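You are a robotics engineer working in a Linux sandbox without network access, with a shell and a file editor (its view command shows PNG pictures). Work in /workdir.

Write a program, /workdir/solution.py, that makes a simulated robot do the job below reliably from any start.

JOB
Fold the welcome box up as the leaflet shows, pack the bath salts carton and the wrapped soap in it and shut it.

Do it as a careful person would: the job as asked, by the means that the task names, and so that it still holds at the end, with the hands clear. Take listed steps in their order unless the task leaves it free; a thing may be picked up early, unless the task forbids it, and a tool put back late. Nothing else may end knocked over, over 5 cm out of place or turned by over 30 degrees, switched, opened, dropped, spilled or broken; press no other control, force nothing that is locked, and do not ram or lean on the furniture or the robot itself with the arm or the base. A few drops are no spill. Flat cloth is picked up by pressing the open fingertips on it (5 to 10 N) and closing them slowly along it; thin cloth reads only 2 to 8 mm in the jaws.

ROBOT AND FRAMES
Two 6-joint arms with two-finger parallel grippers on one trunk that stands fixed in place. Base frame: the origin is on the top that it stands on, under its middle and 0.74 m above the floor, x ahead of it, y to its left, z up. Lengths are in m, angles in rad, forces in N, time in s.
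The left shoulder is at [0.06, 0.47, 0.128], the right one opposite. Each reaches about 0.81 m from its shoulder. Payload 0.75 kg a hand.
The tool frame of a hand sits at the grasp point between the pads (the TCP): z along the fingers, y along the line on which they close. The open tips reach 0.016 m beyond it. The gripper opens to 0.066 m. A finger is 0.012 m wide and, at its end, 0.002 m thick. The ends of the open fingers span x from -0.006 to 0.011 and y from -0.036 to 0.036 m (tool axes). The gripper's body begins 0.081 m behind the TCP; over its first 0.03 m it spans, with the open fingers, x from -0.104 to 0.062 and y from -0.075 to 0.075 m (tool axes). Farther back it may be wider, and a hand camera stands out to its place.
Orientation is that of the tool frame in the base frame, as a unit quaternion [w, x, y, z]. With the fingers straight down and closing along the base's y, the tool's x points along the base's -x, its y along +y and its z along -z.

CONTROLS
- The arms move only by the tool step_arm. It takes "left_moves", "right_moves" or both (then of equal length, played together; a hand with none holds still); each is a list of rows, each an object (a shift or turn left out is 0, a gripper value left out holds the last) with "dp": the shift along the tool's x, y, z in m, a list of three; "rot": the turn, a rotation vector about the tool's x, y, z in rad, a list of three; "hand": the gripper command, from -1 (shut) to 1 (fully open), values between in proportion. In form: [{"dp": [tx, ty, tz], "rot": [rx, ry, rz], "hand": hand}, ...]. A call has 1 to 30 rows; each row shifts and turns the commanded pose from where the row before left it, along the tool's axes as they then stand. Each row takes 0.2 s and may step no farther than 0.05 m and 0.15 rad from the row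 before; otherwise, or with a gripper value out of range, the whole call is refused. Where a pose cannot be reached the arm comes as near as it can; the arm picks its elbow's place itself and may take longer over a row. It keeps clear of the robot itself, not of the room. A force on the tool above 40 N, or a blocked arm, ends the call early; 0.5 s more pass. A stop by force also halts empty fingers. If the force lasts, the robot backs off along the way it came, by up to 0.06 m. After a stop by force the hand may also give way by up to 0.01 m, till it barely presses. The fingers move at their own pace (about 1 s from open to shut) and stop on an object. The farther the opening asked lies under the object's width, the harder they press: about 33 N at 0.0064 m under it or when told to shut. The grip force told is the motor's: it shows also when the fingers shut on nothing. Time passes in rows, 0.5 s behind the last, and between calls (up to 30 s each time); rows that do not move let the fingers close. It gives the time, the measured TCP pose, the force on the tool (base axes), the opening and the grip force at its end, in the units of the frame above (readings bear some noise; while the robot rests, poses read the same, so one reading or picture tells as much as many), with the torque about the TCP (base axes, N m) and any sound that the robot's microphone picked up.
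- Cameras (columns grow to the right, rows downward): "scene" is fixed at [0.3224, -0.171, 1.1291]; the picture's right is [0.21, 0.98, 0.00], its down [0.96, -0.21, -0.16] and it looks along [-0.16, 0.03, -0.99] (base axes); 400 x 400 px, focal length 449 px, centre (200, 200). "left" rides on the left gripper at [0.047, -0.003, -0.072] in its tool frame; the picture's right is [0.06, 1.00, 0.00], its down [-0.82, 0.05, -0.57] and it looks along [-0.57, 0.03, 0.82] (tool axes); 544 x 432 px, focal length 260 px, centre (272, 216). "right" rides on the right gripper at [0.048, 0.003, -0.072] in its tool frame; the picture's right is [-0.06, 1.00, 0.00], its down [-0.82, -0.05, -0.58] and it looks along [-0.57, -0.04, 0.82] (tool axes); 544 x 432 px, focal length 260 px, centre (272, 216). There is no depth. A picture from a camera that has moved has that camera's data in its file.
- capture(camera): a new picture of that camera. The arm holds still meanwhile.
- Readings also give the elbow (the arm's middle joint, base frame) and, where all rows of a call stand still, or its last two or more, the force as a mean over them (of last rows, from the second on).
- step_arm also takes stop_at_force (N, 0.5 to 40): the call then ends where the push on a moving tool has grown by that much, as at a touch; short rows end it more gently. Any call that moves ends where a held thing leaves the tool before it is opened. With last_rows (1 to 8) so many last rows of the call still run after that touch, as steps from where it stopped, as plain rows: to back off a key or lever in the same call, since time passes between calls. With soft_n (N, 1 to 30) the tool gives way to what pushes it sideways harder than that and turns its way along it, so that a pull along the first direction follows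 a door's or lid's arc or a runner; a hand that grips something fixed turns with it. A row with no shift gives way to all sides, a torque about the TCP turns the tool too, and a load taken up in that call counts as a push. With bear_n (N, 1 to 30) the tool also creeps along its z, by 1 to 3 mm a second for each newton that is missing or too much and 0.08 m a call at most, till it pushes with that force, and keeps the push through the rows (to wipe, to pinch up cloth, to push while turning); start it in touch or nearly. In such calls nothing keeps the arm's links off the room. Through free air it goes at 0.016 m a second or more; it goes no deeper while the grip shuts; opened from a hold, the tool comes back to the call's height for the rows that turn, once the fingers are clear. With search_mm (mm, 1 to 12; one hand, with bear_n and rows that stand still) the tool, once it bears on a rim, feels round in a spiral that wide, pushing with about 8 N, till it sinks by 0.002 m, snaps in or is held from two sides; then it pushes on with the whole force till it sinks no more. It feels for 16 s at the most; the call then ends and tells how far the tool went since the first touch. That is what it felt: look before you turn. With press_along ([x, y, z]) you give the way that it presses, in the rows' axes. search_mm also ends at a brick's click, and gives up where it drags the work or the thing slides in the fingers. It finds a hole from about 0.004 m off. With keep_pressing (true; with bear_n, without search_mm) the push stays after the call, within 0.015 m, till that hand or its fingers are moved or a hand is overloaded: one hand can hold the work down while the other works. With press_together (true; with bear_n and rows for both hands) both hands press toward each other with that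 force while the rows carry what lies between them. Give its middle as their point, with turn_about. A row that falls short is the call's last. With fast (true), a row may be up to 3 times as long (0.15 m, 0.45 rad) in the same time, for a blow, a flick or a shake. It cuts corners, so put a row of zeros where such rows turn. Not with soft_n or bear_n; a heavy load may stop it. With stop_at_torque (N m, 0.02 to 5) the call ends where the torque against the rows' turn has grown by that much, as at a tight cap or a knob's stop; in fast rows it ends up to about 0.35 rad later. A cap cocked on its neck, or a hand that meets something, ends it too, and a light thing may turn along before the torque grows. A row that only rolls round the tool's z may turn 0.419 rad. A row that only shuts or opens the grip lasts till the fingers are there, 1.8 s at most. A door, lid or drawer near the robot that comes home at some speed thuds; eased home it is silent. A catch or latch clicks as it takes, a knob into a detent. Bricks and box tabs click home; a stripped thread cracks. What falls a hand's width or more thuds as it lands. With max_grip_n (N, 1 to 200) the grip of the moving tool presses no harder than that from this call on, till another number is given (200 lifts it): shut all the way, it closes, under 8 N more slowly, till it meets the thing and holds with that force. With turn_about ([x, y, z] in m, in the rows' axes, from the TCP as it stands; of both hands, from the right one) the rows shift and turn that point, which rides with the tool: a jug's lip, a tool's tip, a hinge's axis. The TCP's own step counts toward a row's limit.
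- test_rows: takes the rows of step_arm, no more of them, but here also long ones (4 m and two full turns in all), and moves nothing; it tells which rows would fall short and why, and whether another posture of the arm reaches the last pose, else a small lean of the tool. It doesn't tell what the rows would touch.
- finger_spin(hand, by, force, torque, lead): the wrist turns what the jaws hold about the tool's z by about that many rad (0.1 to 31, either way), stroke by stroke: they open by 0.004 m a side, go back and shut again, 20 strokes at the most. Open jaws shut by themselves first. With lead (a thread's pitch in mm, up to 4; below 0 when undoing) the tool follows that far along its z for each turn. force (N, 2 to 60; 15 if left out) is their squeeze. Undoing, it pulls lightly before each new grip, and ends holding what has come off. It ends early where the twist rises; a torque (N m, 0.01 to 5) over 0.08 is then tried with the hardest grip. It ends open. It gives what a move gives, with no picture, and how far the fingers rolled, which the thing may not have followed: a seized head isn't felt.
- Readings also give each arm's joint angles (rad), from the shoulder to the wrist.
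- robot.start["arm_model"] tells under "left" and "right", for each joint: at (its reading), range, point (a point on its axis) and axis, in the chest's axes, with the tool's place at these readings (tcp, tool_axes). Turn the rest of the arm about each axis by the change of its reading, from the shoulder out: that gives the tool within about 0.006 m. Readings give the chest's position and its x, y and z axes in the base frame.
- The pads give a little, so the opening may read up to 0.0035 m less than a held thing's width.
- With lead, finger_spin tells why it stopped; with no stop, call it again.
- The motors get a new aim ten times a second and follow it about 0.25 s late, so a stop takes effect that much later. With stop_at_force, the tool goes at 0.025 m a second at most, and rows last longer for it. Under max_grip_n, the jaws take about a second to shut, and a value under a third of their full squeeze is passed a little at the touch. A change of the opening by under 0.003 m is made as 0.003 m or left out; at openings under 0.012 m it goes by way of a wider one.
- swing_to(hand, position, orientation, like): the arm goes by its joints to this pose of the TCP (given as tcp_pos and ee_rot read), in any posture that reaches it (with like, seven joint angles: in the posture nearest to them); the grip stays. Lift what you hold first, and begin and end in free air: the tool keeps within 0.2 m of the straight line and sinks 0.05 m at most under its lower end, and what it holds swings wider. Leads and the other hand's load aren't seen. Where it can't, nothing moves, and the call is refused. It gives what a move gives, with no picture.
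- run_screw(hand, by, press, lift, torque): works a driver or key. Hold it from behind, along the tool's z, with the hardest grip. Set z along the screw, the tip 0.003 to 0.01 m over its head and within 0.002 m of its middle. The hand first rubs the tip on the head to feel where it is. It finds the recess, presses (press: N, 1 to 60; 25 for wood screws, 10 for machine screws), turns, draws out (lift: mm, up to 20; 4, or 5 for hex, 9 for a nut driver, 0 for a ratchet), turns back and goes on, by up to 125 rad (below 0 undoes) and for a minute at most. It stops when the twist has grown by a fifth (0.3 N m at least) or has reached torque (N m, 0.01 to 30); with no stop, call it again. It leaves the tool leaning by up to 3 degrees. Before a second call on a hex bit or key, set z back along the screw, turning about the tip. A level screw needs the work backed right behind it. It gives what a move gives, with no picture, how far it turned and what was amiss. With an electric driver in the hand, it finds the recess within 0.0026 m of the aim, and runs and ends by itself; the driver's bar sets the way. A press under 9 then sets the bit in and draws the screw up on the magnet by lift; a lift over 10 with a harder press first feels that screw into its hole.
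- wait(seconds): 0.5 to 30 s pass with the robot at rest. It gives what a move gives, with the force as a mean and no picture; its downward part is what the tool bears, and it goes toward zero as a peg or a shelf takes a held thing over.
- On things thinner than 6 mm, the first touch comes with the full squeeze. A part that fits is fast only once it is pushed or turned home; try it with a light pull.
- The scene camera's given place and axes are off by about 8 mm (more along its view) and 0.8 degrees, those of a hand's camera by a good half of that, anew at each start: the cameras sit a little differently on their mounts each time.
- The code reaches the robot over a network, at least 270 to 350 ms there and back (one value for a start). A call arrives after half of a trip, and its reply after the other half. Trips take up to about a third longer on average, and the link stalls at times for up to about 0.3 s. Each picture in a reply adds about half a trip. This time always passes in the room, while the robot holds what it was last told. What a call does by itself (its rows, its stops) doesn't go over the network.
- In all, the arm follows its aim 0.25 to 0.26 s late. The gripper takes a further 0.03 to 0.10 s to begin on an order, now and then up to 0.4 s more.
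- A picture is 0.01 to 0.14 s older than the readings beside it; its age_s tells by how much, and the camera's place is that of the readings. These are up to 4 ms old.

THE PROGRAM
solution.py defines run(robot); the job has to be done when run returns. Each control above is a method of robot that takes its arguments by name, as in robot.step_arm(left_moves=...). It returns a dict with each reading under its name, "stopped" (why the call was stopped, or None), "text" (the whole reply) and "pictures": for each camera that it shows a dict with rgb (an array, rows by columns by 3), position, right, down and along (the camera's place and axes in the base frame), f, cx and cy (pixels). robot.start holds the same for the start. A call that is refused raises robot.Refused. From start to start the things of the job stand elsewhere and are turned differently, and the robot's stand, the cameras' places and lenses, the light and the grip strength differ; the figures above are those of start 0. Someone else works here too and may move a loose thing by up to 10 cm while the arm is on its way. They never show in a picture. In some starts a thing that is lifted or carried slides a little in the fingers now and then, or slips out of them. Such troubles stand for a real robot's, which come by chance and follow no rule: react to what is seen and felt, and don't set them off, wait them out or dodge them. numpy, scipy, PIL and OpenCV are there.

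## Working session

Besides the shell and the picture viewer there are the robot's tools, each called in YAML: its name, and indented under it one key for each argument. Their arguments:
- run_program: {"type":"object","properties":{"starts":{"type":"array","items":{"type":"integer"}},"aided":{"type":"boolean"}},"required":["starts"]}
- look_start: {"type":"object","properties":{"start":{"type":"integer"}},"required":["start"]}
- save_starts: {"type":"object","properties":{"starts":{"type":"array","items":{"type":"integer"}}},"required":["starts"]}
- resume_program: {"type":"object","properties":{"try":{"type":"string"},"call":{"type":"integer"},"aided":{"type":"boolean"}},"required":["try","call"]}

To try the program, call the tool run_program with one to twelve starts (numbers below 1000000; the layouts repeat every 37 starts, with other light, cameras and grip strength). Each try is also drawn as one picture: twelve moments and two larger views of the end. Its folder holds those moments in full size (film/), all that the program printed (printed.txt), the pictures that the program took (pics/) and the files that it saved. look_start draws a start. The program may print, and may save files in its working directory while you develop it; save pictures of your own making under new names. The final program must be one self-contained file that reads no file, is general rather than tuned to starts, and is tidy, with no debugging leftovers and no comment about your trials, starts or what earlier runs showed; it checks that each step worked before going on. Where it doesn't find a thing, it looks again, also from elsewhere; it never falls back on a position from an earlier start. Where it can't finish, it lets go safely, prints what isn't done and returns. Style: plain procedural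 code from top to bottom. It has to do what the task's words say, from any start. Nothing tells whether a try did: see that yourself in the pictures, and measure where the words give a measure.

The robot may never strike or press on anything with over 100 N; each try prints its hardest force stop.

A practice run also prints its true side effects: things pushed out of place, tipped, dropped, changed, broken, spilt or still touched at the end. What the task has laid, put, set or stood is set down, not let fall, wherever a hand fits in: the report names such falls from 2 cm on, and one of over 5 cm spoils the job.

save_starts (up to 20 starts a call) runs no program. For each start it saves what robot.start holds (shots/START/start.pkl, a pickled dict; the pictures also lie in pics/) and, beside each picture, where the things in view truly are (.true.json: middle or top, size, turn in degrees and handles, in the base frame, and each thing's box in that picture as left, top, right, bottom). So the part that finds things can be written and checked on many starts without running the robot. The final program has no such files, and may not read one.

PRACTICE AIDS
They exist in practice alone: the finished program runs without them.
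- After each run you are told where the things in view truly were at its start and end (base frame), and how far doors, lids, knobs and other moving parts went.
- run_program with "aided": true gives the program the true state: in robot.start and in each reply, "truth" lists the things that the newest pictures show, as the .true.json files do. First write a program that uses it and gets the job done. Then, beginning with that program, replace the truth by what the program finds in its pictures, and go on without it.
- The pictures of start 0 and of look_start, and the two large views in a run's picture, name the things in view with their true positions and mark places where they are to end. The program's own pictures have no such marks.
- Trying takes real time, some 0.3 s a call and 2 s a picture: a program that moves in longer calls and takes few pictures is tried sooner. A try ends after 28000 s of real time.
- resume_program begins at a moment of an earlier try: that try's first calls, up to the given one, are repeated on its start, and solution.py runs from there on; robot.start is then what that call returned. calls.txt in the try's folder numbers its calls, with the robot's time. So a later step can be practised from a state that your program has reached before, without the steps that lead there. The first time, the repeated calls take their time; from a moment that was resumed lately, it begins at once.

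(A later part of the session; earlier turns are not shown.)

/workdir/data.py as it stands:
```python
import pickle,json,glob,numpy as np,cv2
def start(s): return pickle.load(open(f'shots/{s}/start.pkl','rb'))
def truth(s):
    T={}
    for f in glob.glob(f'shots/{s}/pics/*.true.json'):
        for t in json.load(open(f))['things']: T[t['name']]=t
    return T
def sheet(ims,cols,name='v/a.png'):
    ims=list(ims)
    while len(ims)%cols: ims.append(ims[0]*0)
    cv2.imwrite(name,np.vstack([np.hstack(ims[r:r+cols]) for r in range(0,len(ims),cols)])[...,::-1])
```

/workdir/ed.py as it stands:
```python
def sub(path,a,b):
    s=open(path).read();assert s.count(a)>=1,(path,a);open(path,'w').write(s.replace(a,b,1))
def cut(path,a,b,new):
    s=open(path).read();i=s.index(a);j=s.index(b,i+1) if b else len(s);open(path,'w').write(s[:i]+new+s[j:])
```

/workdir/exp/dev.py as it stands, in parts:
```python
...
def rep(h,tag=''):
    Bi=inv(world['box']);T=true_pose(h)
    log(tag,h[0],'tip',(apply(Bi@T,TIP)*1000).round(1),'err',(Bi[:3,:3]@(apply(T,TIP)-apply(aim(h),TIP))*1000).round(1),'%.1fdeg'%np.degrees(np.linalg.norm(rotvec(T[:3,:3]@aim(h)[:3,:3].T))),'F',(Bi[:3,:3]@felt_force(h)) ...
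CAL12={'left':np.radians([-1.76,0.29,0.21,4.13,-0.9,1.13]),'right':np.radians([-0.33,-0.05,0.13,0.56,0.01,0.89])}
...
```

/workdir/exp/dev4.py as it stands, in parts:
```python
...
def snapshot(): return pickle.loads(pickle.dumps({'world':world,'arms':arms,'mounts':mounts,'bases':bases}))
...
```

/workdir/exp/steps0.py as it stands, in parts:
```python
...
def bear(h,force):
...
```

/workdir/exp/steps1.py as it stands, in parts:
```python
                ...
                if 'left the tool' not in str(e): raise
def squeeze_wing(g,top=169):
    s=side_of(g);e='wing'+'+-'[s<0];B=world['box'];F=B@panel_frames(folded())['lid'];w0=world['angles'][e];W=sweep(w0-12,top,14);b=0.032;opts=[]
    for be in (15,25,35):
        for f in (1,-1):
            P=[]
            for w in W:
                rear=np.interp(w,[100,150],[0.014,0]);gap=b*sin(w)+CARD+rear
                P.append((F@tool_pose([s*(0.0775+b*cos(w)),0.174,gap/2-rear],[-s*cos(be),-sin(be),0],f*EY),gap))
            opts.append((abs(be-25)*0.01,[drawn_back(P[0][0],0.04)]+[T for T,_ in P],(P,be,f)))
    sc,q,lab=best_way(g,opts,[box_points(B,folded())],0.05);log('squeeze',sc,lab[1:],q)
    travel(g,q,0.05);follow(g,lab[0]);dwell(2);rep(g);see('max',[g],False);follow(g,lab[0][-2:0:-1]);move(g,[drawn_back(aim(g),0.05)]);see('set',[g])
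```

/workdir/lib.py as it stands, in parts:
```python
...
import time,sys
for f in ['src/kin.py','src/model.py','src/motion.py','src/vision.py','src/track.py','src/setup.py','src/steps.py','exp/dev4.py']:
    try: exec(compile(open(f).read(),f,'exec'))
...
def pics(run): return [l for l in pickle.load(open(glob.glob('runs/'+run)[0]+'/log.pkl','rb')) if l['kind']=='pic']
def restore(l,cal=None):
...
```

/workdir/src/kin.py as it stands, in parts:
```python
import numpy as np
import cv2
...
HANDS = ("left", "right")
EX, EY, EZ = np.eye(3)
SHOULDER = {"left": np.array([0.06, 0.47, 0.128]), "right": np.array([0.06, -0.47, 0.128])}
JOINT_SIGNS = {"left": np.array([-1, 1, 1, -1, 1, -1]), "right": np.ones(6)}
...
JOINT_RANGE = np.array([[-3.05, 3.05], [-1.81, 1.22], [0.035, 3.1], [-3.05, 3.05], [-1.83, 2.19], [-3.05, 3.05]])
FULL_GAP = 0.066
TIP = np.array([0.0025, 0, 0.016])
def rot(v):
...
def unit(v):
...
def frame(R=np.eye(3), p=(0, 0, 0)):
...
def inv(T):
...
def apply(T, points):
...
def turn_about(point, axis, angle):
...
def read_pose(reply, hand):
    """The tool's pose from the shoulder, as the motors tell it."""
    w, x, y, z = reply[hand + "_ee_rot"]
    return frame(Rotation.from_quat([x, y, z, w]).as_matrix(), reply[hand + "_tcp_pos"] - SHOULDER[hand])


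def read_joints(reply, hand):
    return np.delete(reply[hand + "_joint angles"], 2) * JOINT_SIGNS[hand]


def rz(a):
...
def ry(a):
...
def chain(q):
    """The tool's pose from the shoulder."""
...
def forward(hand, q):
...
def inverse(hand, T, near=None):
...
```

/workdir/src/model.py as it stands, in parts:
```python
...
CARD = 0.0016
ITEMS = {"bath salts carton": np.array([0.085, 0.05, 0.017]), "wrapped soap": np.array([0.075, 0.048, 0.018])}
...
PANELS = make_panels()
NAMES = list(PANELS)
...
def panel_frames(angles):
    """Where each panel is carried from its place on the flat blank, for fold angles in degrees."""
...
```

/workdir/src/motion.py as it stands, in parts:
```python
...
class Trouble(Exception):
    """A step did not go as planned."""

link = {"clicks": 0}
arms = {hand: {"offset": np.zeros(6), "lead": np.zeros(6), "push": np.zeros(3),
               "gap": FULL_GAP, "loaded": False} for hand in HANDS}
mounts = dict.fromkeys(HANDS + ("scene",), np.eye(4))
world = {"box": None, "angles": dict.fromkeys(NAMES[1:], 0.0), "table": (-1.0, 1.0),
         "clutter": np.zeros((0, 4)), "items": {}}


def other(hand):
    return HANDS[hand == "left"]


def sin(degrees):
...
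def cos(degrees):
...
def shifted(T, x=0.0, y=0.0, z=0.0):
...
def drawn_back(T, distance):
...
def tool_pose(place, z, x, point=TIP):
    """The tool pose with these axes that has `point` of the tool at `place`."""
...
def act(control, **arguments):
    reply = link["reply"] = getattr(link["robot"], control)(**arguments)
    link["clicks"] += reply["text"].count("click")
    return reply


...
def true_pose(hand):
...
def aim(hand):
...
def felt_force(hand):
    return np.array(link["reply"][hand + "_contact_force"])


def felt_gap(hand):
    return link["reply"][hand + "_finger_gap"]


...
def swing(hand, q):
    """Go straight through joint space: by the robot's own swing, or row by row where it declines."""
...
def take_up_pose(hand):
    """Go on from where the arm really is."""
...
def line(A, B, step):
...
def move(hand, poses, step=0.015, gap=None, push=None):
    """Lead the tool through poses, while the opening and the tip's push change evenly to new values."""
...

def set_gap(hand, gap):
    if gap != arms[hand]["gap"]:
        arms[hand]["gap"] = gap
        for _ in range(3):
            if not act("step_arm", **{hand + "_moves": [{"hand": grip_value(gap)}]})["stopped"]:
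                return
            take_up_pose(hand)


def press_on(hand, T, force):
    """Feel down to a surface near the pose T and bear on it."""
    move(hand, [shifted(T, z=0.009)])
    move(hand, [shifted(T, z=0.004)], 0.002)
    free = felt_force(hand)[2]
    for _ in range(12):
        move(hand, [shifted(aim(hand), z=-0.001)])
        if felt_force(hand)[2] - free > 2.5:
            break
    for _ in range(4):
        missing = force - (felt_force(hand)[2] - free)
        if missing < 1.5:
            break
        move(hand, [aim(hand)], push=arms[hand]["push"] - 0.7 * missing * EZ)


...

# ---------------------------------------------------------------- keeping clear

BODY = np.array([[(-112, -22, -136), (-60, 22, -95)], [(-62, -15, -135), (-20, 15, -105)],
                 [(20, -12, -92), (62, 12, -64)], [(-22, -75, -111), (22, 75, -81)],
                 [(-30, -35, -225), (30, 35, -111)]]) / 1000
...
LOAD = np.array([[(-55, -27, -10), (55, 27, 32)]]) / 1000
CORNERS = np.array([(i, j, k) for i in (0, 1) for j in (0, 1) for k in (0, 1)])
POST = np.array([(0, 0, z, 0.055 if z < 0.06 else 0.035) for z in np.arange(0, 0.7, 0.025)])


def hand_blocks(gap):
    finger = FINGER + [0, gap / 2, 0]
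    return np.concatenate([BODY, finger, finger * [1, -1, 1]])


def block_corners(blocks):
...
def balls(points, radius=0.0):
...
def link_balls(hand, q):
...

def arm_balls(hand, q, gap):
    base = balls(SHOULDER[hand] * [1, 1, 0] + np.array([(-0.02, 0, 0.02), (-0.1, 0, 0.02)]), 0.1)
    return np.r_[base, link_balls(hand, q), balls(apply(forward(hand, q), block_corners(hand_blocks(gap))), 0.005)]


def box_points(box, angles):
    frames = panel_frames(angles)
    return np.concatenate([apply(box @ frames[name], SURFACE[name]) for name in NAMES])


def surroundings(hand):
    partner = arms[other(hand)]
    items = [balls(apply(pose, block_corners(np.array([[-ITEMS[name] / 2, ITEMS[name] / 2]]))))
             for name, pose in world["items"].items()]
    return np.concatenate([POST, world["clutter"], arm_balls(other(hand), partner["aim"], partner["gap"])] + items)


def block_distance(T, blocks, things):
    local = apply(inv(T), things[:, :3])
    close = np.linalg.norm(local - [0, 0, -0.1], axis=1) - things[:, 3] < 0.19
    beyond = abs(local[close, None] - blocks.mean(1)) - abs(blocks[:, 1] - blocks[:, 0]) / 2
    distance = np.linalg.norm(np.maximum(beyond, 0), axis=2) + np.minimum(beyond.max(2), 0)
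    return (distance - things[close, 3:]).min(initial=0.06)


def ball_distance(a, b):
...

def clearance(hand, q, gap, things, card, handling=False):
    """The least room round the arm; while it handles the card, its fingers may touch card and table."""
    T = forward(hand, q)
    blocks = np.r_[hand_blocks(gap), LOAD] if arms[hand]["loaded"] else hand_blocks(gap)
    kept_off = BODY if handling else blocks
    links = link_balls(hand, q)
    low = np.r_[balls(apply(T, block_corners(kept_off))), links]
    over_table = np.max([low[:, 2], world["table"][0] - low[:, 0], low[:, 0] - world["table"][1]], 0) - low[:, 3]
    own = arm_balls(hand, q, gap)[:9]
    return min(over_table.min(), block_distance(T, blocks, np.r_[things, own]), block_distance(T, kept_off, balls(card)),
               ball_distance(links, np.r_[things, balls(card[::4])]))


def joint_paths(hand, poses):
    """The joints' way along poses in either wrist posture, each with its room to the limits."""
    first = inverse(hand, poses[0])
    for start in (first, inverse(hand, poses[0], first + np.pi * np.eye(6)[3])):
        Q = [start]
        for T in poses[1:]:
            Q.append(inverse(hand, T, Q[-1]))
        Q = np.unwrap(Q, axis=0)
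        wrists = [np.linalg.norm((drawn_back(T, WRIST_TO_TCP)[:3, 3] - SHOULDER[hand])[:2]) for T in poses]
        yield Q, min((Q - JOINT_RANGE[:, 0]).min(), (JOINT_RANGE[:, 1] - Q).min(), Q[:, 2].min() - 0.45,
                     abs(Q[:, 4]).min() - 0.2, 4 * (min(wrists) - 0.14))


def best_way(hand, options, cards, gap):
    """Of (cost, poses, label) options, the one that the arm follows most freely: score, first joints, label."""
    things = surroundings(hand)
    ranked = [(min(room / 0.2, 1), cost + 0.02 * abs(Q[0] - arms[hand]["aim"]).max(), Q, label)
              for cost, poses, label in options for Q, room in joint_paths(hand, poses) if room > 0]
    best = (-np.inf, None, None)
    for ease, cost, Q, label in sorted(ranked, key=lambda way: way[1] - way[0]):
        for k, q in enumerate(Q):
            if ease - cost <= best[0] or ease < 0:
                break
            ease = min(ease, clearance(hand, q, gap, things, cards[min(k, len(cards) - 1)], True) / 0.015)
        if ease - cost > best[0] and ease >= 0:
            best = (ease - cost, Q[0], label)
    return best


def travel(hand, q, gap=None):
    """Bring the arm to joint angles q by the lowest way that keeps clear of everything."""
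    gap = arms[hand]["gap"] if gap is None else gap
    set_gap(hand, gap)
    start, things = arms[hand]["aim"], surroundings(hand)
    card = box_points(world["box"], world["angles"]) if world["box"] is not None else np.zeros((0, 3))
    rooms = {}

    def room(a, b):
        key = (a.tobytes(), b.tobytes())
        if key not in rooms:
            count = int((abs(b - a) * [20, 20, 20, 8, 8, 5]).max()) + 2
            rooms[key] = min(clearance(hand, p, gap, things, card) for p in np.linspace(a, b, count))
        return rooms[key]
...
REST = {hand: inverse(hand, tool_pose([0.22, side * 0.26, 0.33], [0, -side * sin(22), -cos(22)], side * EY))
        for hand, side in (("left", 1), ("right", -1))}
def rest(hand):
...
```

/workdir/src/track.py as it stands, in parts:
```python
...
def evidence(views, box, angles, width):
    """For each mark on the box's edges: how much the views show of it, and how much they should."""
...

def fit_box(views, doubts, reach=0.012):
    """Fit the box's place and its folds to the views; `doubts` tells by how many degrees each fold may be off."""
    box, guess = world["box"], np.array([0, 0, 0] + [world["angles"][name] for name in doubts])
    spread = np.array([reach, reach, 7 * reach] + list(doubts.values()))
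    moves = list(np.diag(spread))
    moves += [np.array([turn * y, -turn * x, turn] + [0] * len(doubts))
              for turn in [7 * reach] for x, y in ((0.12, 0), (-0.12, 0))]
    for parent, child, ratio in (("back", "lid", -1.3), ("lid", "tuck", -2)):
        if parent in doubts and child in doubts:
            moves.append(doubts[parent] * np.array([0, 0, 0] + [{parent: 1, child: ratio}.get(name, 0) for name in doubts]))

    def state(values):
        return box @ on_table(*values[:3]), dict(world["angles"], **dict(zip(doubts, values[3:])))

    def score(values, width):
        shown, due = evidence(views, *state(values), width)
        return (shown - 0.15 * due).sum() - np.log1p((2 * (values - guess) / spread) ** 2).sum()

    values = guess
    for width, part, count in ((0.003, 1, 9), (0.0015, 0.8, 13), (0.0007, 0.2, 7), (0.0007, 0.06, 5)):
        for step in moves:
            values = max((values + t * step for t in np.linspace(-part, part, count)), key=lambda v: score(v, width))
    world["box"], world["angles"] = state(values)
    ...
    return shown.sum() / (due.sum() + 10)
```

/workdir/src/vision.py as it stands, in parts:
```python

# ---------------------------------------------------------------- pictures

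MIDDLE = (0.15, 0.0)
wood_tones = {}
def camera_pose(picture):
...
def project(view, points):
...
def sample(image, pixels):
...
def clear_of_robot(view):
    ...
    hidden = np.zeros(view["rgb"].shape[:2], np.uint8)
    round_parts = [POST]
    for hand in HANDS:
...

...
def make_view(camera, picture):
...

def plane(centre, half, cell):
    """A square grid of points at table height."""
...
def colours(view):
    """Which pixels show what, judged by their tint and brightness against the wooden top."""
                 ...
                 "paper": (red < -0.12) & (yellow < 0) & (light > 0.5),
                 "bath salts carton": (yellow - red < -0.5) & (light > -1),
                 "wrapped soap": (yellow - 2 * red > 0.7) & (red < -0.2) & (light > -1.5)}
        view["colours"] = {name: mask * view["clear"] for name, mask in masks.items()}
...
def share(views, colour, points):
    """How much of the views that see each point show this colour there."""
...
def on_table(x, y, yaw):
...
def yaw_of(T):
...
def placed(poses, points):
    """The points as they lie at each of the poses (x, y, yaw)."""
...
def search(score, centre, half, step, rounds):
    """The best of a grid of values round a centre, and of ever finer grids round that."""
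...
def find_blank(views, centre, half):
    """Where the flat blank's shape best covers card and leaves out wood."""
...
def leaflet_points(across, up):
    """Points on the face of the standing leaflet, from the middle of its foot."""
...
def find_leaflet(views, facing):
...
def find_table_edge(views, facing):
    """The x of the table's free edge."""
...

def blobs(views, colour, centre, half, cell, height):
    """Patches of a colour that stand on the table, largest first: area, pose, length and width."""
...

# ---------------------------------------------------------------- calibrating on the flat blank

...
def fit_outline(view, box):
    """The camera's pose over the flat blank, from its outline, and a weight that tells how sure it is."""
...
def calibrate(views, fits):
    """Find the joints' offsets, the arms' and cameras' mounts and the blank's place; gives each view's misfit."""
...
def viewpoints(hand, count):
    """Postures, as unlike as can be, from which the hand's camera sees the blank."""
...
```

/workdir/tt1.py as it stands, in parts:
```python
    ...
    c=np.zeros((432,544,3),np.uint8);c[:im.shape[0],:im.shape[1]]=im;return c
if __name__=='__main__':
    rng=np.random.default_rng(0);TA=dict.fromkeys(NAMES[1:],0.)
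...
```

```bash
cd /workdir && python3 - <<'E'
from ed import *
v='src/vision.py'
cut(v,'def blobs(','# ---------------------------------------------------------------- calibrating','''def find_block(views, colour, size, near, reach, barred=None):
    """The pose of a block of this colour and size within reach of a pose, and how well it fits, up to 1."""
    rim = np.array([(u, v) for u in np.linspace(-1, 1, 5) for v in np.linspace(-1, 1, 4) if 1 in (abs(u), abs(v))])
    rings = np.array([(*spot, z) for offset in (-0.007, -0.002, 0.002, 0.007) for z in (-size[2] / 2, size[2] / 2)
                      for spot in rim * (size[:2] / 2 + offset)])
    maps = [np.dstack([colours(view)[colour] - np.maximum(colours(view)["wood"], colours(view)["card"]), view["clear"]])
            for view in views]

    def score(poses):
        points = apply(near, placed(poses, rings))
        sums = sum(sample(image, project(view, points)) for view, image in zip(views, maps))
        shown = (sums[..., 0] / np.maximum(sums[..., 1], 1)).reshape(len(poses), 4, 2, -1)
        inner, outer = shown[:, :2].mean((1, 2, 3)), shown[:, 2:].min(2).mean((1, 2))
        allowed = barred is None or np.linalg.norm(points.mean(1) - barred, axis=1) > 0.05
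        return np.minimum(inner, (inner - outer) / 2) * allowed

    pose, fit = search(score, (0, 0, 0), (reach, reach, 1.4), (0.014, 0.014, 0.47), 5)
    return near @ on_table(*pose), fit


''')
sub(v,'"bath salts carton": (yellow - red < -0.5) & (light > -1),','"bath salts carton": (red - 0.45 * yellow > -0.06) & (yellow < -0.42) & (light > -1.2),')
E
cat > t5.py <<'E'
exec(open('lib.py').read())
ims=[]
for s in (1,3,9,12,30,33):
    L=pics('054_start%d'%s);cal=pickle.load(open('runs/054_start%d/cal.pkl'%s,'rb'));wood_tones.clear()
    V=[restore(l,cal) for l in L];world.update(cal['world']);T={}
    for v in V: T.update(v['truth'])
    b=T['welcome box'];OFF=cal['world']['box']@inv(on_table(*b['centre'][:2],np.radians(b['yaw'])));bar=None
    for n,c,size in [(n,n,z) for n,z in ITEMS.items()]+[([k for k in T if 'sham' in k][0],'wrapped soap',np.array([0.02,0.02,0.036]))]:
        t=time.time();P,f=find_block(V[:3],c,size,frame(p=(*MIDDLE,size[2]/2)),0.45,bar if 'sham' in n else None);bar=P[:3,3]
        print(s,n[:6],'%.2f'%f,((P[:3,3]-apply(OFF,T[n]['centre']))[:2]*1000).round(1),round((np.degrees(yaw_of(P))-T[n].get('yaw',0)+90)%180-90,1),'%.1fs'%(time.time()-t),end=' | ')
    print()
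    if s in(1,3):
      for v in (V[0],V[2]):
        im=v['rgb'].copy();C=colours(v);im[C['bath salts carton']>0]=(255,0,255);im[C['wrapped soap']>0]=(0,255,0)
        for h in HANDS:
          for dx,r in((0,0.105),(-0.11,0.055),(-0.16,0.055)):
            for p in project(v,np.array([SHOULDER[h]*[1,1,0]+(dx+r*cos(a),r*sin(a),0.01) for a in range(0,360,10)])): cv2.circle(im,p.astype(int).tolist(),0,(255,255,0),-1)
        c=np.zeros((432,544,3),np.uint8);c[:im.shape[0],:im.shape[1]]=im;ims.append(c)
sheet(ims,2)
E
python3 t5.py
```

```text
1 bath s 0.50 [4.  0.4] -2.1 0.7s | 1 wrappe 0.67 [ 1.  -3.3] 0.7 0.7s | 1 guest  0.57 [-1.7 -7.7] 56.1 0.7s | 
3 bath s 0.70 [-0.9  0.4] 0.7 0.6s | 3 wrappe 0.56 [-0.5 -1.1] -4.4 0.6s | 3 guest  0.60 [-4.9 -2.4] 51.1 0.7s | Traceback (most recent call last):
  File "/workdir/t5.py", line 8, in <module>
    for n,c,size in [(n,n,z) for n,z in ITEMS.items()]+[([k for k in T if 'sham' in k][0],'wrapped soap',np.array([0.02,0.02,0.036]))]:
                                                         ~~~~~~~~~~~~~~~~~~~~~~~~~~~~~^^^
IndexError: list index out of range
```

View /workdir/v/a.png

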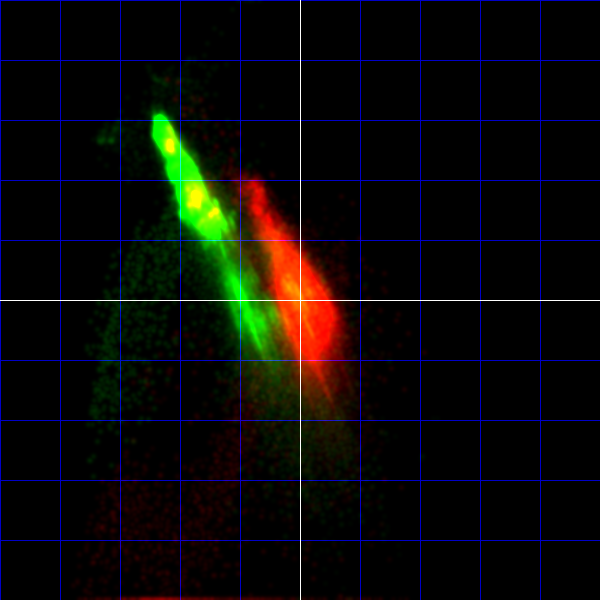

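```bash
cd /workdir && sed -i "s/;T={}$/;T={}/; s/    b=T\['welcome box'\]/    T['zsham']={'centre':[-0.14,-0.35,0]};b=T['welcome box']/" t5.py && rm v/a.png && python3 t5.py
```

```text
1 bath s 0.50 [4.  0.4] -2.1 0.7s | 1 wrappe 0.67 [ 1.  -3.3] 0.7 0.7s | 1 guest  0.57 [-1.7 -7.7] 56.1 0.8s | 
3 bath s 0.70 [-0.9  0.4] 0.7 0.7s | 3 wrappe 0.56 [-0.5 -1.1] -4.4 0.6s | 3 guest  0.60 [-4.9 -2.4] 51.1 0.6s | 
9 bath s 0.59 [ 0.3 -0.3] -1.8 0.7s | 9 wrappe 0.68 [-1.7 -0.1] -0.9 0.6s | 9 zsham 0.69 [57.2 53.4] -79.1 0.7s | 
12 bath s 0.69 [2.2 1.8] 3.4 0.6s | 12 wrappe 0.76 [-0.7 -0. ] -2.5 0.7s | 12 zsham 0.64 [6.2 2.8] -47.1 0.6s | 
30 bath s 0.70 [-1.4  1.2] -0.2 0.7s | 30 wrappe 0.60 [-0.1 -0.9] 4.9 0.6s | 30 guest  0.62 [-3.8 -4.3] -58.3 0.7s | 
33 bath s 0.64 [ 3.3 -0.6] -3.7 0.6s | 33 wrappe 0.63 [ 2.4 -0.9] -1.3 0.5s | 33 guest  0.64 [-2.8 -9.4] 78.0 0.6s | 
```

View /workdir/v/a.png

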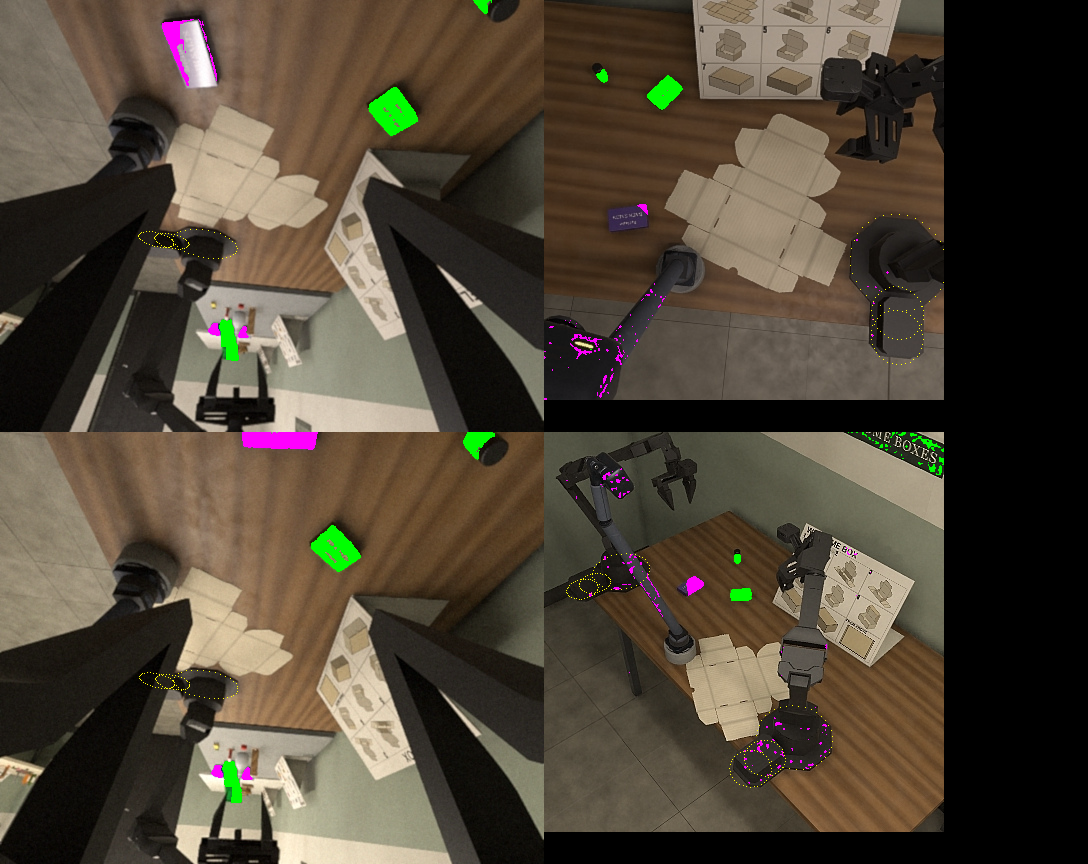

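```bash
cd /workdir && cat > t6.py <<'E'
exec(open('lib.py').read())
ims=[]
for s in (3,12):
    L=pics('054_start%d'%s);cal=pickle.load(open('runs/054_start%d/cal.pkl'%s,'rb'));wood_tones.clear()
    V=[restore(l,cal) for l in L]
    P=np.array([(0,0,z) for z in np.arange(0,0.71,0.05)])
    V=[V[2]]+sorted([v for v in V if v['camera']!='scene'],key=lambda v:np.linalg.norm(project(v,P[2])-(272,130)))[:2]
    for v in V:
        im=(255*(v['rgb']/255)**0.6).astype(np.uint8)
        for k,col in((0,(255,255,0)),(-0.2,(255,0,0))):
            for p in project(v,P+k*P[:,::-1]): cv2.circle(im,p.astype(int).tolist(),2,col,-1)
        for p in project(v,np.array([(0.05*cos(a),0.05*sin(a),z) for a in range(0,360,10) for z in(0,0.035)])): cv2.circle(im,p.astype(int).tolist(),0,(0,255,0),-1)
        c=np.zeros((432,544,3),np.uint8);c[:im.shape[0],:im.shape[1]]=im;ims.append(c)
sheet(ims,3)
E
python3 t6.py
```

```text
(no output)
```

View /workdir/v/a.png

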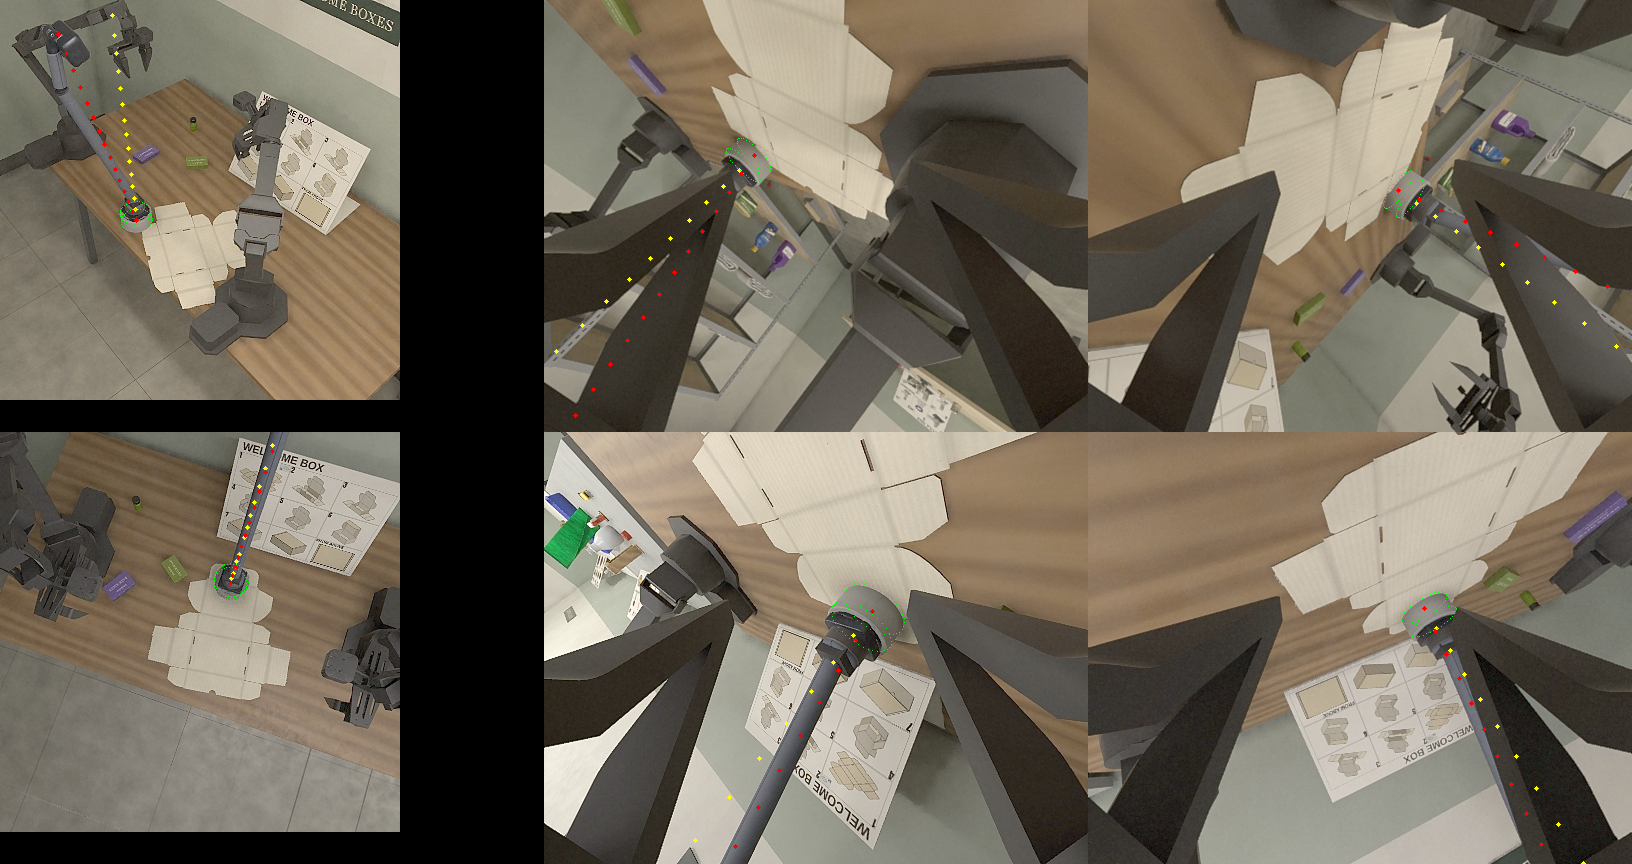

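```bash
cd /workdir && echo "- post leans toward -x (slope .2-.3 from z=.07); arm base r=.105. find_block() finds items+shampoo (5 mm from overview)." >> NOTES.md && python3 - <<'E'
from ed import *
m='src/motion.py'
cut(m,'link = {"clicks": 0}','def other(','''link = {"clicks": 0}
arms = {hand: {"offset": np.zeros(6), "lead": np.zeros(6), "push": np.zeros(3), "gap": FULL_GAP, "at work": False}
        for hand in HANDS}
mounts = dict.fromkeys(HANDS + ("scene",), np.eye(4))
world = {"angles": dict.fromkeys(NAMES[1:], 0.0), "tabs": dict.fromkeys(HANDS, 0), "table": (-1.0, 1.0), "items": {}}


''')
cut(m,'LOAD = ','def hand_blocks','''CORNERS = np.array([(i, j, k) for i in (0, 1) for j in (0, 1) for k in (0, 1)])
POST = np.array([(-0.26 * max(z - 0.07, 0), 0, z, np.interp(z, (0.025, 0.1, 0.7), (0.053, 0.03, 0.05)))
                 for z in np.arange(0, 0.7, 0.025)])
FEET = np.array([(SHOULDER[hand][0] - back, SHOULDER[hand][1], z, radius)
                 for hand in HANDS for back, z, radius in ((0, 0.01, 0.105), (0.11, 0.03, 0.06), (0.16, 0.03, 0.06))])
FIXTURES = np.r_[POST, FEET]


''')
cut(m,'def arm_balls','def box_points','''def arm_balls(hand, q, gap):
    return np.r_[link_balls(hand, q), balls(apply(forward(hand, q), block_corners(hand_blocks(gap))), 0.005)]


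''')
cut(m,'def surroundings','def block_distance','''def item_block(name):
    return np.array([[-ITEMS[name] / 2, ITEMS[name] / 2]])


def item_balls(but=None):
    return np.concatenate([np.zeros((0, 4))] + [balls(apply(pose, block_corners(item_block(name)) * [length, 1, 1]))
                                                for name, pose in world["items"].items() if name != but for length in (1, 0.33)])


def surroundings(hand, but=None):
    partner = arms[other(hand)]
    return np.r_[FIXTURES, world["clutter"], item_balls(but), arm_balls(other(hand), partner["aim"], partner["gap"])]


''')
cut(m,'def clearance','def joint_paths','''def clearance(hand, q, gap, things, card, handling=False):
    """The least room round the arm; while it handles something, its fingers may touch the card and the table's top."""
    T, blocks, links = forward(hand, q), hand_blocks(gap), link_balls(hand, q)
    parts = np.r_[links, balls(apply(T, block_corners(blocks)))]
    parts[len(links) + 8 * len(BODY):, 2] += 0.02 * handling
    off_table = np.max([parts[:, 2], world["table"][0] - parts[:, 0], parts[:, 0] - world["table"][1]], 0) - parts[:, 3]
    return min(off_table.min(), block_distance(T, blocks, np.r_[things, links[:7]]),
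               block_distance(T, BODY if handling else blocks, balls(card)), ball_distance(links[3:], np.r_[things, balls(card[::4])]))


''')
sub(m,'''def best_way(hand, options, cards, gap):
    """Of (cost, poses, label) options, the one that the arm follows most freely: score, first joints, label."""
    things = surroundings(hand)
''','''def best_way(hand, options, cards, gap, things):
    """Of (cost, poses, label) options, the one that the arm follows most freely: its score, joint angles and label."""
''')
sub(m,'best = (ease - cost, Q[0], label)','best = (ease - cost, Q, label)')
sub(m,'''def travel(hand, q, gap=None):''','''def travel(hand, q, gap=FULL_GAP):''')
sub(m,'''    gap = arms[hand]["gap"] if gap is None else gap
    set_gap(hand, gap)
''','''    set_gap(hand, gap)
''')
sub(m,' if world["box"] is not None else np.zeros((0, 3))','')
sub('src/vision.py','round_parts = [POST]','round_parts = [POST * [1, 1, 1, 0.9]]')
E
cat > src/setup.py <<'E'


# ---------------------------------------------------------------- getting ready

BOTTLE = np.array([0.02, 0.02, 0.036])


def raise_arms(robot):
    link.update(robot=robot, reply=robot.start)
    for hand in HANDS:
        take_up_pose(hand)
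        tool = shifted(read_pose(robot.start, hand), *SHOULDER[hand])
        arms[hand]["lens"] = inv(tool) @ camera_pose(robot.start["pictures"][hand])
    for hand in HANDS:
        move(hand, [shifted(aim(hand), z=max(0.36 - aim(hand)[2, 3], 0))], 0.035)
        swing(hand, REST[hand])


def overview():
    for hand in HANDS:
        rest(hand)
    return take_views()


def note_clutter(views):
    """Find the leaflet and the shampoo bottle, which are to stay where they are."""
    face = leaflet_points(np.linspace(-1, 1, 21), np.linspace(0, 1, 12))
    back = leaflet_points((-1, 1), np.linspace(0, 1, 12)) * [-1, 1, 1] + [0.2, 0, 0]
    world["clutter"] = balls(apply(find_leaflet(views, world["facing"]), np.r_[face, back]), 0.008)
    soap, _ = find_block(views, SOAP, ITEMS[SOAP], frame(p=(*MIDDLE, ITEMS[SOAP][2] / 2)), 0.45)
    bottle, fit = find_block(views, SOAP, BOTTLE, frame(p=(*MIDDLE, BOTTLE[2] / 2)), 0.45, soap[:3, 3])
    if fit > 0.25:
        world["clutter"] = np.r_[world["clutter"], balls(apply(bottle, [(0, 0, -0.01), (0, 0, 0.025)]), 0.022)]


def note_items(views):
    for name, size in ITEMS.items():
        pose, fit = find_block(views, name, size, frame(p=(*MIDDLE, size[2] / 2)), 0.45)
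        if fit > 0.25:
            world["items"][name] = pose
        else:
            world["items"].pop(name, None)


def get_ready():
    """Find the blank, calibrate both arms on it, and find what else is on the table."""
    views = take_views()
    world["box"], fit = find_blank(views, (*MIDDLE, 0), (0.3, 0.4, np.pi))
    if fit < 0.2:
        raise Trouble("the flat box is not in sight")
    world["facing"] = 0.0 if world["box"][0, 1] > 0 else np.pi
    note_clutter(views)
    for hand in HANDS:
        for q in viewpoints(hand, 8):
            travel(hand, q)
            views.append(take_view(hand))
        rest(hand)
    near = (*world["box"][:2, 3], yaw_of(world["box"]))
    calibrate(views, [fit_outline(view, find_blank([view], near, (0.08, 0.08, 0.2))[0]) for view in views])
    if (calibrate(views, [fit_outline(view, world["box"]) for view in views]) > 5).sum() > 3:
        raise Trouble("the views of the flat box do not agree")
    world["edge"] = find_table_edge(views, world["facing"])
    world["table"] = sorted([world["edge"], world["edge"] + 2 * np.cos(world["facing"])])
    note_clutter(views[:3])
    note_items(views[:3])
E
sed -i 's/^ITEMS = .*/SALTS, SOAP = "bath salts carton", "wrapped soap"\nITEMS = {SALTS: np.array([0.085, 0.05, 0.017]), SOAP: np.array([0.075, 0.048, 0.018])}/' src/model.py
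python3 - <<'E'
from ed import *
v='src/vision.py'
sub(v,'"bath salts carton":','SALTS:');sub(v,'"wrapped soap":','SOAP:')
sub(v,'def plane(','''def take_views():
    return [take_view(camera) for camera in mounts]


def plane(''')
t='src/track.py'
cut(t,'def fit_box',None,'''def agreement(views, width=0.0007):
    shown, due = evidence(views, world["box"], world["angles"], width)
    return shown.sum() / (due.sum() + 10)


def fit_box(views, doubts):
    """Fit the box's place and its folds to the views; `doubts` tells by how many degrees each fold may be off."""
    box, guess = world["box"], np.array([0, 0, 0] + [world["angles"][name] for name in doubts])
    spread = np.array([0.012, 0.012, 0.09] + list(doubts.values()))
    grain = np.array([0.0015, 0.0015, 0.011] + [1.2 if name in ("back", "lid") else 2.5 for name in doubts])
    moves = [(step, doubt / size) for step, doubt, size in zip(np.diag(grain), spread, grain)]
    moves += [(grain * ([0, way, 1] + [0] * len(doubts)), 4) for way in (1, -1)]
    for parent, child, ratio in (("back", "lid", -1.4), ("lid", "tuck", -2)):
        if parent in doubts:
            moves.append((np.array([0, 0, 0] + [2 * {parent: 1, child: ratio}.get(name, 0) for name in doubts]), 6))

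    def state(values):
        return box @ on_table(*values[:3]), dict(world["angles"], **dict(zip(doubts, values[3:])))

    def score(values, width):
        if not (-45 < values.min() and values.max() < 140):
            return -np.inf
        shown, due = evidence(views, *state(values), width)
        return (shown - 0.15 * due).sum() - np.log1p((2 * (values - guess) / spread) ** 2).sum()

    values = guess
    for width, stride, most in ((0.003, 2, 30), (0.0015, 1, 60), (0.0007, 0.5, 3), (0.0007, 0.2, 2)):
        for step, reach in moves:
            count = min(round(reach / stride), most)
            values = max((values + k * stride * step for k in range(-count, count + 1)), key=lambda v: score(v, width))
    world["box"], world["angles"] = state(values)


def seek_box(views):
    """Find the box, folded as it was, farther from where it was."""
    points = box_points(np.eye(4), world["angles"])[::9]

    def score(poses):
        places = apply(world["box"], placed(poses, points))
        return (share(views, "card", places) - share(views, "wood", places)).mean(1)

    def edge_score(poses):
        return [evidence(views, world["box"] @ on_table(*pose), world["angles"], 0.003)[0].sum() for pose in poses]

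    found = [search(score, (0, 0, turn), (0.15, 0.15, 0), (0.015, 0.015, 1), 2)[0] for turn in np.arange(-0.9, 0.91, 0.06)]
    found = [search(edge_score, pose, (0.021, 0.021, 0), (0.007, 0.007, 1), 1) for pose in found]
    world["box"] = world["box"] @ on_table(*max(found, key=lambda pair: pair[1])[0])
''')
E
cat > src/steps.py <<'E'


# ---------------------------------------------------------------- handling the card
# A state is a pose of the box, taken from where it now lies, with its fold angles.
# The poses of a way are in the box's frame. Each hand works at the end of the box that is nearer to it.

HEEL = np.array([0.0085, 0, 0.016])
NARROW = 0.002
HERE = np.eye(4)
SIDE_WALL = ("outer", "rim", "inner")
EARS = ("front ear", "back ear")


def side_of(hand):
    return 1 if (hand == "left") == (world["facing"] > 0) else -1


def sided(name, hand):
    return name + ("+" if side_of(hand) > 0 else "-")


def latched(hand):
    return world["tabs"][hand] >= 2


def state(pose=HERE, **angles):
    return pose, dict(world["angles"], **angles)


def sweep(start, end, step=10):
    return np.linspace(start, end, int(abs(end - start) / step) + 2)


def leaning(place, side, lean, azimuth, roll=0, point=TIP):
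    """The tool standing on a place and leaning out over one end of the box."""
    out = np.array([side * cos(azimuth), sin(azimuth), 0])
    z = -out * sin(lean) - EZ * cos(lean)
    return tool_pose(place, z, rot(z * np.radians(side * roll)) @ (out * cos(lean) - EZ * sin(lean)), point)


def plan(hand, options, states, gap, box=None, things=None):
    box = world["box"] if box is None else box
    return best_way(hand, [(cost, box @ np.array(poses), label) for cost, poses, label in options],
                    [box_points(box @ pose, angles) for pose, angles in states], gap,
                    surroundings(hand) if things is None else things)


def watch(hand):
    """Bring the hand to where its camera has the box in view."""
    side = side_of(hand)
    options = [(0.004 * abs(azimuth + 30) + far, [leaning([side * far * cos(azimuth), far * sin(azimuth), 0.13 + far / 2], side, 25, azimuth)], None)
               for azimuth in (-30, -15, 0, 20) for far in (0.17, 0.22, 0.28)]
    _, Q, _ = plan(hand, options, [state()], FULL_GAP, things=surroundings(hand) + [0, 0, 0, 0.02])
    travel(hand, REST[hand] if Q is None else Q[0])


def look(worked=()):
    """Measure the box's place and folds; those just worked on may have come to any angle."""
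    for hand in HANDS:
        if not arms[hand]["at work"]:
            watch(hand)
    fixed = {sided(name, hand) for hand in HANDS for name in SIDE_WALL + EARS if latched(hand)}
    world["angles"].update(dict.fromkeys(fixed, 90.0))
    doubts = {name: 100 if name in worked else 15 for name in NAMES[1:] if name not in fixed}
    views, expected = take_views(), world["angles"]
    fit_box(views, doubts)
    if agreement(views) < 0.35:
        views, world["angles"] = views[:2] + overview(), expected
        seek_box(views)
        fit_box(views, dict.fromkeys(doubts, 100))
        if agreement(views) < 0.3:
            raise Trouble("the box is not in sight")
    return views


def approach(hand, options, states, gap):
    """Bring the hand to the start of the best way and see that the box is still there; gives the way's label."""
    _, Q, label = plan(hand, options, states, gap)
    if Q is None:
        raise Trouble("no room for the %s hand" % hand)
    travel(hand, Q[0], gap)
    if not arms[other(hand)]["at work"] and agreement([take_view(other(hand)), take_view("scene")]) < 0.25:
        raise Trouble("the box is no longer where it was")
    arms[hand]["at work"] = True
    return label


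def follow(hand, poses, step=0.015):
    move(hand, [world["box"] @ T for T in poses], step)


def work_card(hand, way):
    """Follow poses, each with its opening, while the card slides between the fingers."""
    for T, gap in way:
        for attempt in range(3):
            try:
                move(hand, [world["box"] @ T], 0.008, None if gap == arms[hand]["gap"] else gap)
                break
            except Trouble as trouble:
                if "left the tool" not in str(trouble) or attempt == 2:
                    raise


def pinches(panel, spots, states):
    """Ways to lead a panel through states, pinched at one of the spots (cost, x, y, heading) on the flat blank."""
    frames = [pose @ panel_frames(angles)[panel] for pose, angles in states]
    middle = 2 * CARD if panel.startswith("outer") else CARD / 2
    options = []
    for cost, x, y, heading in spots:
        z = np.array([cos(heading), sin(heading), 0])
        for flip in (1, -1):
            grasp = tool_pose([x, y, middle], z, flip * np.cross(EZ, z))
            poses = [F @ grasp for F in frames]
            options.append((cost, [drawn_back(poses[0], 0.05), *poses, drawn_back(poses[-1], 0.05)], grasp))
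    return options


def pinch(hand, panel, spots, states, gap=0.04):
    arms[hand]["holds"] = panel, approach(hand, pinches(panel, spots, states), states[:1] + states, gap)
    lead(hand, states[:1])
    set_gap(hand, 0)
    if felt_gap(hand) < 0.0004:
        raise Trouble("the %s hand missed the card" % hand)


def lead(hand, states):
    panel, grasp = arms[hand]["holds"]
    follow(hand, [pose @ panel_frames(angles)[panel] @ grasp for pose, angles in states])
    world["angles"] = dict(states[-1][1])


def let_set(seconds=2):
    """Give an overbent crease time to take its set."""
    act("wait", seconds=seconds)


def let_go(hand):
    arm = arms[hand]
    if arm["at work"]:
        if arm["push"].any():
            move(hand, [shifted(aim(hand), z=0 if "holds" in arm else 0.004)], 0.002, push=np.zeros(3))
        if arm.pop("holds", None):
            set_gap(hand, max(arm["gap"], 0.032))
        move(hand, [drawn_back(aim(hand), 0.055)], 0.02)
        arm["at work"] = False


def presses(hand, spots, azimuths, leans=(20, 30, 40, 52)):
    """Ways to put the fingertips on flat card."""
    side = side_of(hand)
    return [(0.05 * k, [shifted(T, z=0.05), T], T) for k, (x, y) in enumerate(spots) for azimuth in azimuths for lean in leans
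            for roll in (0, 75) for T in [leaning([side * x, y, CARD], side, lean, azimuth, roll, HEEL)]]


def hold_down(hand, states):
    """Pin the box to the table by the side wall that still lies flat."""
    T = approach(hand, presses(hand, [(0.125, 0), (0.165, -0.02)], (0, -25)), states, NARROW)
    press_on(hand, world["box"] @ T, 8)


def hold_wall(hand, leans, states):
    """Pinch a finished side wall and bear down on it."""
    side = side_of(hand)
    pinch(hand, sided("outer", hand), [(0.1 * k, side * (0.113 + lean / 7500), -lean / 1200, 90 + side * (90 - lean))
                                       for k, lean in enumerate(leans)], states)
    bear(hand, 7)


# ---------------------------------------------------------------- the front and back walls

def station():
    """Where the box is made up: midway between the arms, with room for the lid behind it."""
    return on_table(0.26 if world["facing"] else 0.19, 0, world["facing"] - np.pi / 2)


def away_from(goal, distance, turn):
    offset = inv(goal) @ world["box"]
    return np.linalg.norm(offset[:2, 3]) > distance or abs(yaw_of(offset)) > np.radians(turn)


def inland(points):
    """How far from the table's free edge."""
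    return (points[..., 0] - world["edge"]) * np.cos(world["facing"])


def card_room(box, states):
    """The least room round the card; what lies flat passes under the robot's feet."""
    points = balls(np.concatenate([box_points(box @ pose, angles)[::2] for pose, angles in states]))
    return min(ball_distance(points[points[:, 2] > 0.003], FIXTURES), ball_distance(points, world["clutter"]))


def front_spots(hand, leans=range(-20, 50, 10)):
    side = side_of(hand)
    return [(0.003 * abs(lean), side * 0.045, -0.093, 90 + side * lean) for lean in leans]


def overhang(box, hand):
    return -inland(apply(box, [side_of(hand) * 0.045, -0.093, 0]))


def rising():
    return [state(front=angle) for angle in (20, 40, 65, 90, 115)]


def edge_place():
    """A hand and a place at the table's edge, to which the blank can slide, where that hand can raise the front wall."""
    best = (-np.inf, None, None)
    for hand in HANDS:
        out = (overhang(world["box"], hand) - 0.036) * np.cos(world["facing"])
        shifts = [(0, 0)] * (abs(out) < 0.014) + [(out, y) for y in sorted(np.arange(-0.24, 0.25, 0.02), key=abs)]
        for shift in shifts:
            box, cost = shifted(world["box"], *shift), 0.3 * any(shift) + 2 * abs(shift[1])
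            room = min(card_room(box, rising()[::2]) / 0.025, 1)
            if room > 0.2 and room - cost > best[0]:
                ease, _, _ = plan(hand, pinches("front", front_spots(hand, range(-20, 70, 10)), rising()), rising()[:1] + rising(),
                                  FULL_GAP, box, np.r_[FIXTURES, world["clutter"]])
                best = max(best, (min(ease, room) - cost, hand, box), key=lambda way: way[0])
    if best[1] is None:
        raise Trouble("no place to take hold of the front wall")
    return best[1:]


def slide(goal):
    """Draw the flat blank along the table under two shut fingertips."""
    shift = (inv(world["box"]) @ goal)[:3, 3] * 1.1
    ways = {}
    for hand in HANDS:
        azimuth = np.degrees(np.arctan2(shift[1], side_of(hand) * shift[0]))
        ways[hand] = [(cost + 0.005 * abs(off), poses + [shifted(T, *shift), shifted(poses[0], *shift)], T) for off in (0, -35, 35, -70, 70)
                      for cost, poses, T in presses(hand, [(0.04, 0.035), (0.04, 0.15)], (azimuth + off, azimuth + off + 180), [35])[::2]]
    hand = max(HANDS, key=lambda hand: plan(hand, ways[hand], [state()], NARROW, things=np.r_[FIXTURES, world["clutter"]])[0])
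    rest(other(hand))
    press_on(hand, world["box"] @ approach(hand, ways[hand], [state()], NARROW), 13)
    move(hand, [shifted(aim(hand), *world["box"][:3, :3] @ shift)], 0.012)
    world["box"] = goal


def raise_front():
    """Slide the front wall out over the table's edge; once it is there, pinch it and bend it up."""
    hand, goal = edge_place()
    if clear_way([world["box"], goal]):
        return
    if away_from(goal, 0.001, 1):
        return slide(goal)
    rest(other(hand))
    pinch(hand, "front", front_spots(hand, range(-20, 70, 10)), rising(), FULL_GAP)
    lead(hand, [state(front=angle) for angle in [*sweep(20, 115, 6), *sweep(110, 65, 6)]])


def tipping():
    """The floor tipped up and over the back wall, which stays on the table."""
    return [state(turn_about(PANELS["back"]["pivot"], EX, -np.radians(angle)), back=angle,
                  front=np.interp(angle, (100, 140), (90, 120)) - angle) for angle in range(0, 141, 5)]


def back_presses(hand):
    return presses(hand, [(0.06, 0.104), (0.06, 0.125)], (0, 15, 30, 45, 60))


def tipping_ease(box, hand):
    """How freely this hand could tip the floor there while the other holds the back wall down."""
    states, things = tipping()[::4], np.r_[FIXTURES, world["clutter"]]
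    ease, Q, _ = plan(hand, pinches("front", front_spots(hand), states), states[:1] + states, 0.035, box, things)
    if Q is None:
        return ease
    things = np.concatenate([things] + [arm_balls(hand, q, 0) for q in Q[1:7]])
    return min(ease, plan(other(hand), back_presses(other(hand)), states[:6:5], NARROW, box, things)[0])


def tipping_place():
    """A hand and a place, here or as near the station as can be, with room to tip the floor over."""
    shifts = [(x, y, turn) for x in np.arange(-0.24, 0.25, 0.03) for y in np.arange(-0.16, 0.01, 0.02) for turn in np.arange(-0.8, 0.81, 0.2)]
    places = [(world["box"], 0.008, 0.1)] + [(station() @ on_table(*shift), 0.018, 0.45)
                                             for shift in sorted(shifts, key=lambda shift: np.linalg.norm(np.multiply(shift, (1, 1, 0.15))))]
    states = tipping()[::7]
    for box, room, ease in places:
        if inland(box[:3, 3]) > 0.01 and all(card_room(box, [each]) > room for each in states):
            for hand in HANDS:
                if tipping_ease(box, hand) > ease:
                    return hand, box
    raise Trouble("no room to fold the back wall")


def carry(goal):
    """Pinch the front wall and slide the box to a place."""
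    box, upright = world["box"], max(world["angles"]["front"], 75)
    routes = [line(box, middle, 0.03) + line(middle, goal, 0.03) for part in (0.3, 0.7) for aside in (0, -0.04, 0.04, -0.08, 0.08)
              for middle in [shifted(line(box, goal, 0.005)[int(part * len(line(box, goal, 0.005)))], y=aside)]]
    route = max([line(box, goal, 0.03)] + routes, key=lambda way: min(card_room(HERE, [state(pose, front=upright) for pose in way]), 0.015))
    if clear_way([box] + route):
        return
    states = [state(), state(front=upright)] + [state(inv(box) @ pose, front=upright) for pose in route]
    some = states[:-1:3] + states[-1:]
    hand = max(HANDS, key=lambda hand: plan(hand, pinches("front", front_spots(hand), some), some[:1] + some, 0.035,
                                            things=np.r_[FIXTURES, world["clutter"]])[0])
    rest(other(hand))
    pinch(hand, "front", front_spots(hand), some, 0.035)
    lead(hand, states + [(states[-1][0], states[0][1])])
    world["box"] = goal


def fold_back():
    """Crease the back wall by tipping the floor over it, at a place with room for that."""
    hand, goal = tipping_place()
    if away_from(goal, 0.001, 1):
        return carry(goal)
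    if clear_way([goal]):
        return
    holder, states = other(hand), tipping()
    rest(holder)
    pinch(hand, "front", front_spots(hand), [state()] + states[::4], 0.035)
    lead(hand, [state(front=angle) for angle in sweep(world["angles"]["front"], 90, 6)])
    panel, grasp = arms[hand]["holds"]
    swept = [arm_balls(hand, inverse(hand, world["box"] @ pose @ panel_frames(angles)[panel] @ grasp), 0) for pose, angles in states[:21:4]]
    _, Q, T = plan(holder, back_presses(holder), states[:21:20], NARROW, things=np.concatenate([surroundings(holder)] + swept))
    if Q is None:
        raise Trouble("no room to hold the back wall down")
    travel(holder, Q[0], NARROW)
    arms[holder]["at work"] = True
    press_on(holder, world["box"] @ T, 8)
    lead(hand, states[:21])
    move(holder, [drawn_back(aim(holder), 0.05)], push=np.zeros(3))
    let_go(holder)
    rest(holder)
    lead(hand, states[21:])
    let_set()
    lead(hand, states[::-1])
    world["angles"].update(back=62, lid=5)
    lead(hand, [state(front=angle) for angle in [*sweep(90, 120, 6), *sweep(114, 62, 6)]])


def pushing(panel, spot, side, angles, first, last):
    """The way of shut fingertips that push a panel round its crease, leaning first one way and then another."""
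    way = []
    for angle, attitude in zip(angles, np.linspace(first, last, len(angles))):
        F = panel_frames(state(**{panel: angle})[1])[panel]
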